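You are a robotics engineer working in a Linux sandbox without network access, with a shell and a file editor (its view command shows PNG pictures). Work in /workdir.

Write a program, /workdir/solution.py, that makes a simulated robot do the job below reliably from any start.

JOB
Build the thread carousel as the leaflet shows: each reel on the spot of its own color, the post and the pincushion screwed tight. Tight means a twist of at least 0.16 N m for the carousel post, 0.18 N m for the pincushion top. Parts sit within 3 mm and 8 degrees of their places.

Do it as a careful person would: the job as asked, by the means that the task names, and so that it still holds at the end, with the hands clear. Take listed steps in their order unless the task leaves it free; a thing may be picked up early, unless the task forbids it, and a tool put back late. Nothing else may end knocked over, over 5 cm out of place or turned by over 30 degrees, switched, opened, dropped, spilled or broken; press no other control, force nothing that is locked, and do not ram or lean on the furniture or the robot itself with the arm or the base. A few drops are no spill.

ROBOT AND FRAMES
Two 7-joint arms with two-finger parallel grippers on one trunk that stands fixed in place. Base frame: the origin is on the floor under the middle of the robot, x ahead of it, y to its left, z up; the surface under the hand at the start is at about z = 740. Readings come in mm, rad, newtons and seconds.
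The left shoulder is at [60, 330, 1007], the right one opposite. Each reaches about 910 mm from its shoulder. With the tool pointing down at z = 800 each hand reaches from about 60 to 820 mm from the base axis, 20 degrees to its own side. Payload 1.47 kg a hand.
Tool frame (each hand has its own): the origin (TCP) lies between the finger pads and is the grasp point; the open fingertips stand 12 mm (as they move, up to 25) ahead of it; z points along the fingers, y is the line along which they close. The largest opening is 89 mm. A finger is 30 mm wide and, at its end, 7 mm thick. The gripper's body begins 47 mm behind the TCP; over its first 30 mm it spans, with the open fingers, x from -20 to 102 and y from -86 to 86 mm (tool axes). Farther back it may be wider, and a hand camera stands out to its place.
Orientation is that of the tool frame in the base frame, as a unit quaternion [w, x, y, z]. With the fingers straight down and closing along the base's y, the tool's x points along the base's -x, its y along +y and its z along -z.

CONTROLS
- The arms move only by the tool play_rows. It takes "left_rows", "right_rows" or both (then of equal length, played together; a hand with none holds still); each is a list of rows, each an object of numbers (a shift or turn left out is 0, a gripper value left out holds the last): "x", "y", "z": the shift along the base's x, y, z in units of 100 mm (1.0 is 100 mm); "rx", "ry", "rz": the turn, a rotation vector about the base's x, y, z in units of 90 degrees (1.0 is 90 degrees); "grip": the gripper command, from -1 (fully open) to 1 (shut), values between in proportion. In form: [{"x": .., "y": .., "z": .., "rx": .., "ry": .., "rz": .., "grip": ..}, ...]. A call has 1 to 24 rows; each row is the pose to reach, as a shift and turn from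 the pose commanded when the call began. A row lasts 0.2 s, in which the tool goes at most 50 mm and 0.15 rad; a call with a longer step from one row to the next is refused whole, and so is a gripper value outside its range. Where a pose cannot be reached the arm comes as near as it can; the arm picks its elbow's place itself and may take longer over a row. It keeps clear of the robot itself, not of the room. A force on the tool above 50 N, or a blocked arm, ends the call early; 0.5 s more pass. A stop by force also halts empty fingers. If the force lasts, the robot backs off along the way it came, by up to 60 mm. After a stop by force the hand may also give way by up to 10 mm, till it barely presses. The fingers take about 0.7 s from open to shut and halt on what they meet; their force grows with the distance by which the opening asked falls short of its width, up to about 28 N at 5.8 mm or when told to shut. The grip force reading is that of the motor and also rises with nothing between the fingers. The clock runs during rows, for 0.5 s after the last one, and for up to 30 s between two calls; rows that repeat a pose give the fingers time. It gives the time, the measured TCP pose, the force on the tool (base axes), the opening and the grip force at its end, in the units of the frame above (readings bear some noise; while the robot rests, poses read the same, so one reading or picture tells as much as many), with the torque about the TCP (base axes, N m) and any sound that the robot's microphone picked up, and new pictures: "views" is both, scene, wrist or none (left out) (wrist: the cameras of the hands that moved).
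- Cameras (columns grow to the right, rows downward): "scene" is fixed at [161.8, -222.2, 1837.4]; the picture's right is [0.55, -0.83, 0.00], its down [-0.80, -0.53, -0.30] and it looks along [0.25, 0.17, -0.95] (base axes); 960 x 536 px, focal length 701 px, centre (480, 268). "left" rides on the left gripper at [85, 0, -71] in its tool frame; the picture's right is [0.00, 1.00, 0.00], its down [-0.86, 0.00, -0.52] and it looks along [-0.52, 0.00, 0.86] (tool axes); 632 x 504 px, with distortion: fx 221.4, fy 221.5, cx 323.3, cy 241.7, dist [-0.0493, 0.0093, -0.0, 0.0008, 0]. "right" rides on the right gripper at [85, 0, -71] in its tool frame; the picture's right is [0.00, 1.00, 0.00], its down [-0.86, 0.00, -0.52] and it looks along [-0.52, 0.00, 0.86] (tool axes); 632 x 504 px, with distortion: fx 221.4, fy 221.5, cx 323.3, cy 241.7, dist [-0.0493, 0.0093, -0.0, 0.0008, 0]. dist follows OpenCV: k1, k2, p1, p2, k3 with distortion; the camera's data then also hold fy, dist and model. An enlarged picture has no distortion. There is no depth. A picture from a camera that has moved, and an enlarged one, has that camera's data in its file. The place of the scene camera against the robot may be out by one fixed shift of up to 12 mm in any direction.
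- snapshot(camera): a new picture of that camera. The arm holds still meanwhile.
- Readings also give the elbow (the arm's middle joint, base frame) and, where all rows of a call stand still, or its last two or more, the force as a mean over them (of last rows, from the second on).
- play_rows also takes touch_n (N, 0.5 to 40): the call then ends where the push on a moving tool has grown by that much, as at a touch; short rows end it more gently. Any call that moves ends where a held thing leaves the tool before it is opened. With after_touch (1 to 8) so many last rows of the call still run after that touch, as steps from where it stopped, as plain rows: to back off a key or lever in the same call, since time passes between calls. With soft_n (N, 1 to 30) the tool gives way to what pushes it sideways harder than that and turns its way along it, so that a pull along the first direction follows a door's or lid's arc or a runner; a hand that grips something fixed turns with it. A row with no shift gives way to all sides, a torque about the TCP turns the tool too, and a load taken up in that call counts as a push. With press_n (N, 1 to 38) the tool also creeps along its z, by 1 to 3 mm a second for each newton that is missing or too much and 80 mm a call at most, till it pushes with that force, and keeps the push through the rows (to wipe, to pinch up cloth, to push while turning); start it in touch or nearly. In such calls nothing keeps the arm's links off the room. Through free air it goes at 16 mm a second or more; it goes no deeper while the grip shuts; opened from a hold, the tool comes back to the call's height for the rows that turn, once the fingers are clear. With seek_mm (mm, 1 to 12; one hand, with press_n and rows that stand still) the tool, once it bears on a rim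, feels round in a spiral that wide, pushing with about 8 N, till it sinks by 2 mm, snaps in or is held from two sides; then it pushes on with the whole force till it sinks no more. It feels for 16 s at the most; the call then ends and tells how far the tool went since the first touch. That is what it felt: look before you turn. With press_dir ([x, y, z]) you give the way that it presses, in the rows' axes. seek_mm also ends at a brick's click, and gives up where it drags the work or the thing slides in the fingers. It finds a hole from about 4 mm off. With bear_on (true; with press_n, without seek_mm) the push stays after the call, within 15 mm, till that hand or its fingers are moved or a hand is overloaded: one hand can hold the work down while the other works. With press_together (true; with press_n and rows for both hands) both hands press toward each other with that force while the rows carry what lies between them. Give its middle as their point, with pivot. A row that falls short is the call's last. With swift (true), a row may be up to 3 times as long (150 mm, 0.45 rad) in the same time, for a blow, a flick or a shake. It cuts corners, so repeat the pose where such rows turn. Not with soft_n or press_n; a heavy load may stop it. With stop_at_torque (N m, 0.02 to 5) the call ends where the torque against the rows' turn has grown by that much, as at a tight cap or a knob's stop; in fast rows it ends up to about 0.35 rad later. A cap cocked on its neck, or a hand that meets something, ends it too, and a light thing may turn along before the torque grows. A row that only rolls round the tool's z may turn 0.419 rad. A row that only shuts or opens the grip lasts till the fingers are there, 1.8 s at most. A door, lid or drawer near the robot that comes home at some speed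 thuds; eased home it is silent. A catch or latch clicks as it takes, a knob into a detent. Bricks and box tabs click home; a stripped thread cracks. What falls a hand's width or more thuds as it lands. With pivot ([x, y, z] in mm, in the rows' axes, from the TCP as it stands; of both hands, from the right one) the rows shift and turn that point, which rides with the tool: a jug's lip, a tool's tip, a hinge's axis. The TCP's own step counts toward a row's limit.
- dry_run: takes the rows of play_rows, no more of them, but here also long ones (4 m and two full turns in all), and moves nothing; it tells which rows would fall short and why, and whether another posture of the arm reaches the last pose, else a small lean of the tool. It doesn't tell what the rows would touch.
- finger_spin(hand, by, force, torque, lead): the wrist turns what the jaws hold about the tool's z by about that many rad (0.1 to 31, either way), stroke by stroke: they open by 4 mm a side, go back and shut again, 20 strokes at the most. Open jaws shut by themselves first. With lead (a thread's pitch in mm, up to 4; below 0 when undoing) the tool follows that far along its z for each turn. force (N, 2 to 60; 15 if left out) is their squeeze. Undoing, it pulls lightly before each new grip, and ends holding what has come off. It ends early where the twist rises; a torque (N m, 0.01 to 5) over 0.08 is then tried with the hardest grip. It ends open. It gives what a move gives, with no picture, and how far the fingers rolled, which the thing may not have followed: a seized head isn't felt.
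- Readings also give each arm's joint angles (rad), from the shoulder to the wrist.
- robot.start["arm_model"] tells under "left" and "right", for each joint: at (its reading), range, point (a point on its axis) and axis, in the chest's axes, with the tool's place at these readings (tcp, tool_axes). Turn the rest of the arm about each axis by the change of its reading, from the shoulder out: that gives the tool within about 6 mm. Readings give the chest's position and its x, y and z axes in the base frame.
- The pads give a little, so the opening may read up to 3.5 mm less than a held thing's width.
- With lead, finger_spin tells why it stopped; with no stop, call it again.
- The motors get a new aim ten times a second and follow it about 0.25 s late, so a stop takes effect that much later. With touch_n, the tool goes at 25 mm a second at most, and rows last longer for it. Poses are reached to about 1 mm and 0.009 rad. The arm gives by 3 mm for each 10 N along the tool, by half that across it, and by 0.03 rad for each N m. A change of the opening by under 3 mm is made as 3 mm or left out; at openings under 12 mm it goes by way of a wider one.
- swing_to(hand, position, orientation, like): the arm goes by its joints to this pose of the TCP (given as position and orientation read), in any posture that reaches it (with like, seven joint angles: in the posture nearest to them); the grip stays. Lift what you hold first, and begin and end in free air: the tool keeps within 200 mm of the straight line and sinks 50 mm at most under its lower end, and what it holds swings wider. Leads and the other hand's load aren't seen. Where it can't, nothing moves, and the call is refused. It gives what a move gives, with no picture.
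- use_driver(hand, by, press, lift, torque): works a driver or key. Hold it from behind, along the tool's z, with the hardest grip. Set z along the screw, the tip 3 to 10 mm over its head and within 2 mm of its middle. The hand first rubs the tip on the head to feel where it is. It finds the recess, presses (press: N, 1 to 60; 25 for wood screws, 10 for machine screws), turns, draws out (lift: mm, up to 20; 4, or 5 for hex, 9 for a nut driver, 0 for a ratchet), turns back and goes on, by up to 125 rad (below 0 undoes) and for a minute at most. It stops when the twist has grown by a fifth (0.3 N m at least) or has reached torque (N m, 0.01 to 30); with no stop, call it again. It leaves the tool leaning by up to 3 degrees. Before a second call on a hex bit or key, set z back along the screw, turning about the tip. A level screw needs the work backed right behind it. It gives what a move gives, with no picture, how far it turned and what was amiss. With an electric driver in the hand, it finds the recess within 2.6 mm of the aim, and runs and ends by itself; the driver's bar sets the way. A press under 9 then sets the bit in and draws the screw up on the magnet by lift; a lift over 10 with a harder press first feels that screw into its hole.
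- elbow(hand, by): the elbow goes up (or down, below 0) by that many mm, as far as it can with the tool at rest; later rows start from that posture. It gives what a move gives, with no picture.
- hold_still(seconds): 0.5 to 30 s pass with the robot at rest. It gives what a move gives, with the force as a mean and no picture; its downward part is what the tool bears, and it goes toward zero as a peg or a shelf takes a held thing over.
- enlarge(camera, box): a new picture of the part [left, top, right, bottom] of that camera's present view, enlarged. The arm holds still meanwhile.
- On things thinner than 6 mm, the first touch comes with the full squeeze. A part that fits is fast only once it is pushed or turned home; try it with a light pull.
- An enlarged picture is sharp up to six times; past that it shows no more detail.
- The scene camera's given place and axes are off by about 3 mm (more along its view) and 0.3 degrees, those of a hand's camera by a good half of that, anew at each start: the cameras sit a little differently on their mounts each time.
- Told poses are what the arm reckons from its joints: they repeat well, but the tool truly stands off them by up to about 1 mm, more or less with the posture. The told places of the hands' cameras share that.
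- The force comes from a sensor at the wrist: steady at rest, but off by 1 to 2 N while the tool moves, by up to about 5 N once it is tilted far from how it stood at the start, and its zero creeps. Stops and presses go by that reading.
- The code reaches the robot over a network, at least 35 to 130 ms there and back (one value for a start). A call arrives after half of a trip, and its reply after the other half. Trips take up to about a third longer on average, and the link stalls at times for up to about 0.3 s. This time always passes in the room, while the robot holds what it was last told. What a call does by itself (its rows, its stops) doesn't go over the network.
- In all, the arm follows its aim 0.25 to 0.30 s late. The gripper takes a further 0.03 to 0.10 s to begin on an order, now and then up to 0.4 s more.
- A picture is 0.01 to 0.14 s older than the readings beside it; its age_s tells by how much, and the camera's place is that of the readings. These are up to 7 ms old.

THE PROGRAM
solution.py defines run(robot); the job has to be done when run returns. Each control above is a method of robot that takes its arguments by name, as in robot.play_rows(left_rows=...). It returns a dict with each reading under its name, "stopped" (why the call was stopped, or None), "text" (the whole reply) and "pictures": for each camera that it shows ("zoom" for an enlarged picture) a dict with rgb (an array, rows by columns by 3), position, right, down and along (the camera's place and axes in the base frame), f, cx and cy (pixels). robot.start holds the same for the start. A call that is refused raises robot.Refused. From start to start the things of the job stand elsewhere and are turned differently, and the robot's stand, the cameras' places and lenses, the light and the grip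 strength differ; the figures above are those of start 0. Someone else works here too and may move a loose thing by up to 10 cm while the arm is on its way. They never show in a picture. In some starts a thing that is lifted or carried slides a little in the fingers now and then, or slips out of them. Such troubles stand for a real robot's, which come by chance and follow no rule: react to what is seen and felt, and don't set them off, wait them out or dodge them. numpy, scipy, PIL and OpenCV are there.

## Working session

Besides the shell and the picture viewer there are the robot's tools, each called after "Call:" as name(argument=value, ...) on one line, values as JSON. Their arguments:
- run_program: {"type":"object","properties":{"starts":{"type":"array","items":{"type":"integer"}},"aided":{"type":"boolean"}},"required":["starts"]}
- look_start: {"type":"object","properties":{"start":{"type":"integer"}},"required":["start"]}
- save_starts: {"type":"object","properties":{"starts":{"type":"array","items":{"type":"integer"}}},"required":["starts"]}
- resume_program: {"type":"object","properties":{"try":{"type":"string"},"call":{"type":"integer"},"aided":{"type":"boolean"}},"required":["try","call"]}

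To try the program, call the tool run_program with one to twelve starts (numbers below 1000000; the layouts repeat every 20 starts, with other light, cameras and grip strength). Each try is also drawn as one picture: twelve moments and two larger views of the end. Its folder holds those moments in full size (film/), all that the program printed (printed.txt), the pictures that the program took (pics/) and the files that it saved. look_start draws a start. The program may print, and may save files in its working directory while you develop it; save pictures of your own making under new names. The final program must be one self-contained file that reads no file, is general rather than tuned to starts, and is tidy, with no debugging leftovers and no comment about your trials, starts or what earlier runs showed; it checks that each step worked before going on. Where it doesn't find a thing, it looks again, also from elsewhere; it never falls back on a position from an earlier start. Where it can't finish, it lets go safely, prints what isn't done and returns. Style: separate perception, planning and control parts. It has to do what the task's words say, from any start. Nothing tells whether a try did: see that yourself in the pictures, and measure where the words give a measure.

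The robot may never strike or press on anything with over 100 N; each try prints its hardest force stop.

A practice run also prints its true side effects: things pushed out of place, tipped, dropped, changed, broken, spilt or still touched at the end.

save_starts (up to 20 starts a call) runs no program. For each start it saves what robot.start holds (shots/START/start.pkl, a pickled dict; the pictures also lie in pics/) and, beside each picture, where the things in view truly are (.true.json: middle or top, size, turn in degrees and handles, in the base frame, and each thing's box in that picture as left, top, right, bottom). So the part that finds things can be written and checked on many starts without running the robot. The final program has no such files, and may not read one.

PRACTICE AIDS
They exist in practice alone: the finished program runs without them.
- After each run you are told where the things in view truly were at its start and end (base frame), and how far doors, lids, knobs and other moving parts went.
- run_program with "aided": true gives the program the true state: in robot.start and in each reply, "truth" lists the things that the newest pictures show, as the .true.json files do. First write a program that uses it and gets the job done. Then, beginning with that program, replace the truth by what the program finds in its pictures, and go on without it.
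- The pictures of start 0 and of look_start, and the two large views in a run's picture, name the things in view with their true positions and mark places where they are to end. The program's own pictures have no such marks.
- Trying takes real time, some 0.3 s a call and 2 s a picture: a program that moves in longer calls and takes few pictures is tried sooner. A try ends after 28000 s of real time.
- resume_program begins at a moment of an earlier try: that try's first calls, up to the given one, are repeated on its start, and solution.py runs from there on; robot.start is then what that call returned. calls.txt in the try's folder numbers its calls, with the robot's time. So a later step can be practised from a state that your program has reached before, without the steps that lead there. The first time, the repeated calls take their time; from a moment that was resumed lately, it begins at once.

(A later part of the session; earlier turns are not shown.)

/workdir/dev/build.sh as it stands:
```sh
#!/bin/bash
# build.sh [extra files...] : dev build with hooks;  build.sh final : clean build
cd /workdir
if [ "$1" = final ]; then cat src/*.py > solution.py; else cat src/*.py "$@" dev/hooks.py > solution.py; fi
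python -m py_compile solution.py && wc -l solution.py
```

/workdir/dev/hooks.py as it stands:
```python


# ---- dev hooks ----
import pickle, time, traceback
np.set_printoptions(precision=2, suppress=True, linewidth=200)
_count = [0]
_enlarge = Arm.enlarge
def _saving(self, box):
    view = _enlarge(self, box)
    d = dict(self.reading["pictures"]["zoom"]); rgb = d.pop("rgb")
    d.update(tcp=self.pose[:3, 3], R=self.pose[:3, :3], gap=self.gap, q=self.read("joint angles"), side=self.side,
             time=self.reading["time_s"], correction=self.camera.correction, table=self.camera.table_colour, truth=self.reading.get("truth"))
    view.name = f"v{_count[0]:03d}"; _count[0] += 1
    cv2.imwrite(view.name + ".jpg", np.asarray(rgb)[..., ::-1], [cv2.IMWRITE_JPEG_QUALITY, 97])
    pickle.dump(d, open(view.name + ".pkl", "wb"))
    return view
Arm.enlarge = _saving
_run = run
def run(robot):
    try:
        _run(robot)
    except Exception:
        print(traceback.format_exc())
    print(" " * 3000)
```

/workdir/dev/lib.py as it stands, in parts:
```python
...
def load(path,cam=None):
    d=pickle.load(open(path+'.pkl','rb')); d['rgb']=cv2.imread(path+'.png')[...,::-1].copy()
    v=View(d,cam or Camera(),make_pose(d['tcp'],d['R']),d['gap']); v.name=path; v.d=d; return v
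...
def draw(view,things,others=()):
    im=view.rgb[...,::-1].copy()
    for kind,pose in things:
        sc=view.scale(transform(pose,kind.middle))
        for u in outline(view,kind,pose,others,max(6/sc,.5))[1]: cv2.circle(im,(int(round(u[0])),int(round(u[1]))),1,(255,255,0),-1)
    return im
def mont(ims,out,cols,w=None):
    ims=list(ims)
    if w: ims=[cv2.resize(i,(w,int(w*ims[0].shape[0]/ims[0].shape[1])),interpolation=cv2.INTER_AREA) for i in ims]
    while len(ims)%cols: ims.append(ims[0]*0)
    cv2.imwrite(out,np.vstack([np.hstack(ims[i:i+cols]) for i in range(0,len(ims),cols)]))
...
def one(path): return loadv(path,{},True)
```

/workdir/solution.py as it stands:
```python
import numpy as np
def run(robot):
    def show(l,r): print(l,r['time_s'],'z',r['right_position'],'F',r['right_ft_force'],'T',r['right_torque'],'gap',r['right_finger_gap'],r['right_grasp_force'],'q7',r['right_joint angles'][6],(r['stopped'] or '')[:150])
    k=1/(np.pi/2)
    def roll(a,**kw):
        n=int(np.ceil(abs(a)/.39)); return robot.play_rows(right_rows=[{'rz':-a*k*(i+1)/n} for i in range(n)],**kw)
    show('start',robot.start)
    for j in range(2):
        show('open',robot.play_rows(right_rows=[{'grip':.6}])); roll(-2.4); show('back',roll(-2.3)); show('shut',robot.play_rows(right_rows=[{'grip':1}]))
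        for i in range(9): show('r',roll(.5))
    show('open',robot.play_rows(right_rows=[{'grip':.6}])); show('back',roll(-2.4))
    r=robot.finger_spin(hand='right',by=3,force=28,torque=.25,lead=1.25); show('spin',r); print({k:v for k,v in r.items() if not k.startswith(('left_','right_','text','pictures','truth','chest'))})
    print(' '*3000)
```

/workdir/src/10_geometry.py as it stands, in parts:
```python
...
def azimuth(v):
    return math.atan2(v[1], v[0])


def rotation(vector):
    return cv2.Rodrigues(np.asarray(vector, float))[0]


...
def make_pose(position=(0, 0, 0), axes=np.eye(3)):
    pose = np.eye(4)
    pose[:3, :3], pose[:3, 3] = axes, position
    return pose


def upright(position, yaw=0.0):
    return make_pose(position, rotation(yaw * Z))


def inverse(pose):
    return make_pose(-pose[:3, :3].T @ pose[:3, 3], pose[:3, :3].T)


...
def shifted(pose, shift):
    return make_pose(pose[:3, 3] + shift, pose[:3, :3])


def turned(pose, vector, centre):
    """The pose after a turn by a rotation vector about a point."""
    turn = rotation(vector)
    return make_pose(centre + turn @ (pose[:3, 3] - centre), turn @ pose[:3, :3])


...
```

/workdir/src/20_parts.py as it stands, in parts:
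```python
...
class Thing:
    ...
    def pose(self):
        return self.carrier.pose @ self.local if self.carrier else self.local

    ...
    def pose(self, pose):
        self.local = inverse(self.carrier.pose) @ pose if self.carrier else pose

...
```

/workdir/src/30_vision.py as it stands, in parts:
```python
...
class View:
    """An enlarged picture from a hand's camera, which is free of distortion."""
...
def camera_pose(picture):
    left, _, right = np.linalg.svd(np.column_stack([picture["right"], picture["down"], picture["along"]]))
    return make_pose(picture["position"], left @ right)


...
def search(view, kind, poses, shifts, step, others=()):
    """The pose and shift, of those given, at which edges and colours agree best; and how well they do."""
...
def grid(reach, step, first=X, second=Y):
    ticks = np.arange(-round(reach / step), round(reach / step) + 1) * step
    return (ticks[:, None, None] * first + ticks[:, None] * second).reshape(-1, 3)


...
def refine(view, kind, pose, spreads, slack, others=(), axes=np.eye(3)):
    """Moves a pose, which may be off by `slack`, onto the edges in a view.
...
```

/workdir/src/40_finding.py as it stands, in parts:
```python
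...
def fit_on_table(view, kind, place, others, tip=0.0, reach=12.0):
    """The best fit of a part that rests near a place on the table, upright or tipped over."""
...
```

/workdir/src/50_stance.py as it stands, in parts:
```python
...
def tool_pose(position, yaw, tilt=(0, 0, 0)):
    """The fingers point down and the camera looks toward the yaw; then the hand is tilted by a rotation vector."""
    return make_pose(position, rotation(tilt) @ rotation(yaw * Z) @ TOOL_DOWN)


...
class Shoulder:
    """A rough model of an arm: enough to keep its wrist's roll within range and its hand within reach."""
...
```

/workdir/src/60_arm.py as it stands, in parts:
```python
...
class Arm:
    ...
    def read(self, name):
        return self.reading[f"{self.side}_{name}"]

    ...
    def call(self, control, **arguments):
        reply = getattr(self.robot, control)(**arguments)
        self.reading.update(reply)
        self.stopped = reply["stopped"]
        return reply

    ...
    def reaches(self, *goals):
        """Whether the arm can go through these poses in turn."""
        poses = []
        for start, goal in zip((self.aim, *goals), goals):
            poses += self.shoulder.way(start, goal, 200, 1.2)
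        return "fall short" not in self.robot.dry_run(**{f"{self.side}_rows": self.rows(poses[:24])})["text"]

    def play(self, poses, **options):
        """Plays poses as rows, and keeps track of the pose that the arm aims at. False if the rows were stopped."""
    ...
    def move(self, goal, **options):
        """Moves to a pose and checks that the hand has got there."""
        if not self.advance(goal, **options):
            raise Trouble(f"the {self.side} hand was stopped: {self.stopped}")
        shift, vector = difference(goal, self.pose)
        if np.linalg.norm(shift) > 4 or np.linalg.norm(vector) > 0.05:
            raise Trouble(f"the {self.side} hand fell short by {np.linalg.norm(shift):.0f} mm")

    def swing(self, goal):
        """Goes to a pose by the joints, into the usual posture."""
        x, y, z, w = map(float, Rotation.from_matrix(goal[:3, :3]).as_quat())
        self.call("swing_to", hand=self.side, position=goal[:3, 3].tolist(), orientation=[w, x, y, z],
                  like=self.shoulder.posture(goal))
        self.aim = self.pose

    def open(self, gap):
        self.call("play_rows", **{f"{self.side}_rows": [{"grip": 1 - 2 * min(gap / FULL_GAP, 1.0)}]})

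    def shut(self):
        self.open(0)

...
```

```bash
cd /workdir && cat > dev/p8.py <<'EOF'

def state(a,label): print(label, a.reading['time_s'], a.read('position'), 'F',a.read('ft_force'),'T',a.read('torque'),'gap',a.gap,a.read('grasp_force'),(a.stopped or '')[:110], 'q',a.read('joint angles')[::2])
def run(robot):
    a=Arm.__new__(Arm); a.robot,a.side,a.reading=robot,'right',dict(robot.start); a.shoulder=Shoulder([60,-330]); a.aim=a.pose; a.stopped=None
    def truth(): 
        r=a.call('snapshot',camera='right'); print('   ',[(t['centre'],t['yaw']) for t in r['truth'] if 'post' in t['name'] or 'base' in t['name']],len(r['truth']))
    axis=np.array([425.0,-0.1,0])
    def at(roll,z): return tool_pose(axis+z*Z,azimuth(axis-a.shoulder.position)-(roll+math.pi))
    z=a.pose[2,3]
    a.open(20); a.move(at(-2.3,z+60)); a.move(at(-2.3,z+130)); a.swing(at(-2.3,z+130)); state(a,'swung'); a.move(at(-2.3,z)); truth()
    for i in range(8):
        a.shut(); a.play(a.shoulder.way(a.aim,at(2.3,z-.9),turn=.39)); z-=.9 if i<4 else 0; state(a,'turned'); truth()
        a.open(16); a.play(a.shoulder.way(a.aim,at(-2.3,z),turn=.39))
    a.open(46); a.move(at(-2.3,990))
    def tilted(roll):
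        axes=rotation((azimuth(axis-a.shoulder.position)-(roll+math.pi))*Z)@rotation(-38*DEG*Y)@TOOL_DOWN
        return make_pose(axis+(764+82)*Z-(24.7-10)*axes[:,2],axes)
    g=tilted(-0.6); print(a.reaches(shifted(g,130*Z),g,tilted(0.6)))
    a.move(shifted(g,130*Z)); a.move(g); state(a,'at'); truth(); a.shut(); state(a,'shut')
    for r in np.arange(-.55,.3,.05):
        a.play([tilted(r)]*2); state(a,f'r{r:.2f}')
    truth(); a.open(46); state(a,'open'); truth()
EOF
dev/build.sh dev/p8.py
```

```text
1301 solution.py
```

Call:
resume_program(try="009_start1", call=90, aided=true)

```text
start 1: the program ran to its end; ended at 237 s after 73 calls; force stops 0; side effects: none; picture: runs/012_start1/film.png
truly, at the start (base frame, mm): quilting thread reel middle [476.0, 185.0, 763.0], turned -138.0 degrees; quilting thread reel middle [323.0, 186.0, 763.0], turned -102.0 degrees; quilting thread reel middle [252.0, 298.0, 763.0], turned 42.0 degrees; quilting thread reel middle [384.0, 218.0, 763.0], turned 149.0 degrees; quilting thread reel middle [262.0, 213.0, 763.0], turned 123.0 degrees; quilting thread reel middle [341.0, 304.0, 763.0], turned 173.0 degrees; quilting thread reel middle [454.0, 325.0, 763.0], turned 139.0 degrees; quilting thread reel middle [582.0, 92.0, 763.0], turned 118.0 degrees; upper tier middle [440.0, -227.0, 751.0], turned 116.0 degrees; brass thimble middle [556.0, -237.0, 751.0], turned 132.0 degrees; wound bobbin middle [503.0, -465.0, 746.0], turned -143.0 degrees; wound bobbin middle [299.0, -197.0, 746.0], turned 107.0 degrees; brass thimble middle [594.0, -121.0, 751.0], turned 27.0 degrees; wound bobbin middle [543.0, -343.0, 746.0], turned 166.0 degrees; wound bobbin middle [406.0, -351.0, 746.0],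 turned 153.0 degrees; ribbon roll middle [251.0, -330.0, 750.0], turned -111.0 degrees
truly, at the end (base frame, mm): quilting thread reel middle [476.0, 185.0, 763.0], turned -138.0 degrees; quilting thread reel middle [323.0, 186.0, 763.0], turned -102.0 degrees; quilting thread reel middle [252.0, 298.0, 763.0], turned 42.0 degrees; quilting thread reel middle [384.0, 218.0, 763.0], turned 149.0 degrees; quilting thread reel middle [262.0, 213.0, 763.0], turned 123.0 degrees; quilting thread reel middle [341.0, 304.0, 763.0], turned 173.0 degrees; quilting thread reel middle [454.0, 325.0, 763.0], turned 139.0 degrees; upper tier middle [440.0, -227.0, 751.0], turned 116.0 degrees; brass thimble middle [556.0, -237.0, 751.0], turned 132.0 degrees; wound bobbin middle [503.0, -465.0, 746.0], turned -143.0 degrees; wound bobbin middle [299.0, -197.0, 746.0], turned 107.0 degrees; brass thimble middle [594.0, -121.0, 751.0], turned 27.0 degrees; wound bobbin middle [543.0, -343.0, 746.0], turned 166.0 degrees; wound bobbin middle [406.0, -351.0, 746.0], turned 153.0 degrees; ribbon roll middle [251.0, -330.0, 750.0], turned -111.0 degrees; rolled tape measure middle [709.0, -312.0, 750.0], turned -15.0 degrees
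```

```bash
cd /workdir && grep -v '^ *$' runs/012_start1/printed.txt | cut -c1-260
```

```text
swung 144.3 [425.5, -0.1, 1040.7] F [-0.1, 0.1, 0.0] T [-0.02, -0.02, 0.0] gap 19.9 0.1  q [0.932, -0.202, 0.007, -2.307]
    [] 16
turned 149.9 [424.6, -0.4, 911.0] F [0.6, -2.4, 0.5] T [-0.02, -0.03, 0.04] gap 8.2 25.7  q [1.178, -0.461, 0.077, 2.246]
    [([425.0, 0.0, 848.0], -168.0)] 16
turned 158.0 [424.9, -0.5, 910.1] F [0.1, -0.7, 0.1] T [0.0, -0.05, 0.03] gap 7.4 25.7  q [1.227, -0.513, 0.091, 2.236]
    [([425.0, 0.0, 847.0], -72.0)] 16
turned 166.0 [425.0, -0.1, 909.2] F [-0.3, 0.0, 0.1] T [-0.04, -0.02, -0.01] gap 8.2 25.8  q [1.192, -0.475, 0.086, 2.236]
    [([425.0, 0.0, 846.0], 25.0)] 16
turned 174.0 [425.0, -0.4, 908.7] F [0.1, -0.5, 0.2] T [-0.01, 0.0, 0.0] gap 8.2 25.8  q [1.161, -0.443, 0.079, 2.244]
    [([425.0, 0.0, 845.0], 122.0)] 16
turned 182.0 [424.7, -0.0, 907.1] F [-0.1, 0.4, 0.0] T [-0.01, 0.02, 0.03] gap 7.4 25.7  q [1.208, -0.492, 0.089, 2.234]
    [([425.0, 0.0, 844.0], -138.0)] 16
turned 190.1 [424.7, 0.2, 907.1] F [0.3, 0.4, 0.0] T [0.01, 0.01, 0.06] gap 8.2 26.2  q [1.171, -0.454, 0.08, 2.244]
    [([425.0, 0.0, 844.0], 115.0)] 16
turned 198.3 [424.8, 0.2, 907.3] F [-0.3, 1.7, -0.1] T [0.04, 0.02, 0.07] gap 8.2 25.7  q [1.208, -0.49, 0.086, 2.238]
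    [([425.0, 0.0, 844.0], 115.0)] 16
turned 206.5 [424.6, 0.4, 907.2] F [0.4, 1.3, 0.2] T [0.01, 0.03, 0.0] gap 8.2 26.1  q [1.176, -0.459, 0.086, 2.236]
    [([425.0, 0.0, 844.0], 115.0)] 16
True
at 217.9 [427.6, 7.5, 857.1] F [0.1, 0.4, -0.2] T [-0.06, 0.01, 0.0] gap 46.0 0.1  q [1.11, -0.33, -0.101, -0.513]
    [] 16
shut 219.2 [427.1, 7.9, 857.6] F [-1.7, 0.2, 0.3] T [-0.01, 0.03, -0.03] gap 29.6 25.9  q [1.11, -0.33, -0.099, -0.513]
r-0.55 220.2 [427.5, 7.9, 857.6] F [-3.1, -1.6, 1.3] T [0.0, -0.03, 0.12] gap 29.6 26.6  q [1.1, -0.332, -0.079, -0.49]
r-0.50 221.2 [427.9, 7.8, 857.6] F [-2.8, -2.5, 1.2] T [-0.06, 0.03, 0.15] gap 29.6 26.2  q [1.084, -0.335, -0.051, -0.457]
r-0.45 222.2 [428.5, 7.9, 857.6] F [-2.5, -2.8, 1.1] T [-0.01, 0.05, 0.19] gap 29.6 26.1  q [1.072, -0.337, -0.028, -0.429]
r-0.40 223.3 [428.8, 7.7, 857.6] F [-2.6, -2.2, 1.6] T [-0.02, 0.18, 0.19] gap 29.6 26.1  q [1.059, -0.339, -0.003, -0.398]
r-0.35 224.3 [428.7, 7.6, 857.5] F [-2.6, -3.0, 1.3] T [-0.03, 0.09, 0.25] gap 29.6 25.8  q [1.047, -0.342, 0.021, -0.367]
r-0.30 225.2 [429.5, 7.6, 857.6] F [-1.1, -2.2, 0.8] T [-0.04, 0.05, 0.23] gap 29.6 26.0  q [1.03, -0.342, 0.049, -0.333]
r-0.25 226.2 [430.2, 7.9, 857.5] F [-2.4, -1.8, 1.1] T [-0.07, 0.01, 0.25] gap 29.6 26.0  q [1.016, -0.346, 0.073, -0.3]
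r-0.20 227.2 [430.6, 7.6, 857.6] F [-0.3, -0.7, 0.1] T [-0.01, 0.02, 0.26] gap 29.6 25.9  q [1.004, -0.347, 0.098, -0.269]
r-0.15 228.2 [430.8, 7.2, 857.6] F [-0.1, -0.3, -0.2] T [0.0, 0.01, 0.27] gap 29.6 26.5  q [0.991, -0.349, 0.124, -0.236]
r-0.10 229.2 [431.3, 7.1, 857.6] F [0.4, -0.1, 0.3] T [-0.01, -0.02, 0.34] gap 29.6 25.8  q [0.977, -0.351, 0.148, -0.202]
r-0.05 230.2 [431.6, 6.8, 857.6] F [0.2, -0.2, 0.1] T [-0.03, 0.04, 0.4] gap 29.6 25.8  q [0.967, -0.353, 0.171, -0.171]
r0.00 231.2 [431.9, 6.0, 857.6] F [0.7, 0.3, 0.0] T [-0.04, -0.01, 0.32] gap 29.6 26.1  q [0.949, -0.354, 0.199, -0.133]
r0.05 232.2 [432.0, 5.6, 857.6] F [-0.1, -0.3, 0.1] T [-0.04, 0.05, 0.34] gap 29.6 25.8  q [0.941, -0.358, 0.222, -0.099]
r0.10 233.1 [432.2, 5.4, 857.5] F [-0.4, -0.2, 0.0] T [-0.01, 0.01, 0.21] gap 29.6 25.7  q [0.93, -0.361, 0.246, -0.065]
r0.15 234.1 [432.7, 5.1, 857.6] F [0.7, 0.0, -0.1] T [-0.01, 0.02, 0.26] gap 29.6 25.7  q [0.92, -0.363, 0.272, -0.028]
r0.20 235.1 [433.0, 4.8, 857.6] F [0.7, 0.1, -0.1] T [-0.01, 0.01, 0.33] gap 29.6 26.1  q [0.911, -0.367, 0.295, 0.002]
r0.25 236.1 [433.3, 4.2, 857.5] F [2.2, 1.3, -0.2] T [0.02, 0.01, 0.35] gap 29.6 25.9  q [0.922, -0.403, 0.337, 0.023]
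    [([425.0, 0.0, 844.0], 94.0)] 16
open 237.1 [433.3, 4.1, 857.5] F [0.1, 0.2, -0.1] T [-0.03, 0.01, 0.01] gap 45.6 0.1  q [0.92, -0.403, 0.34, 0.03]
    [([425.0, 0.0, 844.0], 94.0)] 16
```

```bash
cd /workdir && ls runs/012_start1/pics | tail -4; ls runs/012_start1/pics | head -3; cat > dev/t_tmp.py <<'EOF'
exec(open('/workdir/dev/lib.py').read())
ref=one('runs/009_start1/v035'); ims=[]
fs=sorted(glob.glob('runs/012_start1/pics/*right.png'))
base=upright([425.1,-.1,740],0)
base=fit_on_table(ref,BASE,base[:3,3],[],0,4).pose
for f in fs[-4:]:
    j=json.load(open(f[:-4]+'.json')); im=cv2.imread(f)
    K=np.array([[j['f'],0,j['cx']-.5],[0,j['fy'],j['cy']-.5],[0,0,1]]); K2=K.copy()
    j['rgb']=cv2.undistort(im,K,np.array(j['dist']))[...,::-1].copy()
    cam=camera_pose(j); tool=cam@inverse(inverse(ref.tool)@ref.told)
    v=View(j,ref.camera,tool,30)
    p,_=search(v,BASE,[turned(base,a*DEG*Z,base[:3,3]) for a in range(-22,23,2)],grid(4,2),2)
    ft=refine(v,BASE,p,[3,3,.5,.003,.003,.1],2); print(f,ft.pose[:3,3],azimuth(ft.pose[:3,0])/DEG-azimuth(base[:3,0])/DEG,ft.edges); ims.append(draw(v,[(BASE,base)]))
mont(ims[1::2],'tmp/m.png',2)
EOF
python dev/t_tmp.py
```

```text
188_right.json
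188_right.png
190_right.json
190_right.png
115_right.json
115_right.png
119_right.json
runs/012_start1/pics/159_right.png [425.01  -0.08 739.75] -0.028239313921926495 0.8293288
runs/012_start1/pics/168_right.png [425.55  -0.03 740.18] 0.02306621952016011 0.8693979
runs/012_start1/pics/188_right.png [425.13  -0.26 739.73] -0.0030502258166657525 0.85408914
runs/012_start1/pics/190_right.png [425.23  -0.39 739.92] 0.016088682333401126 0.8771781
```

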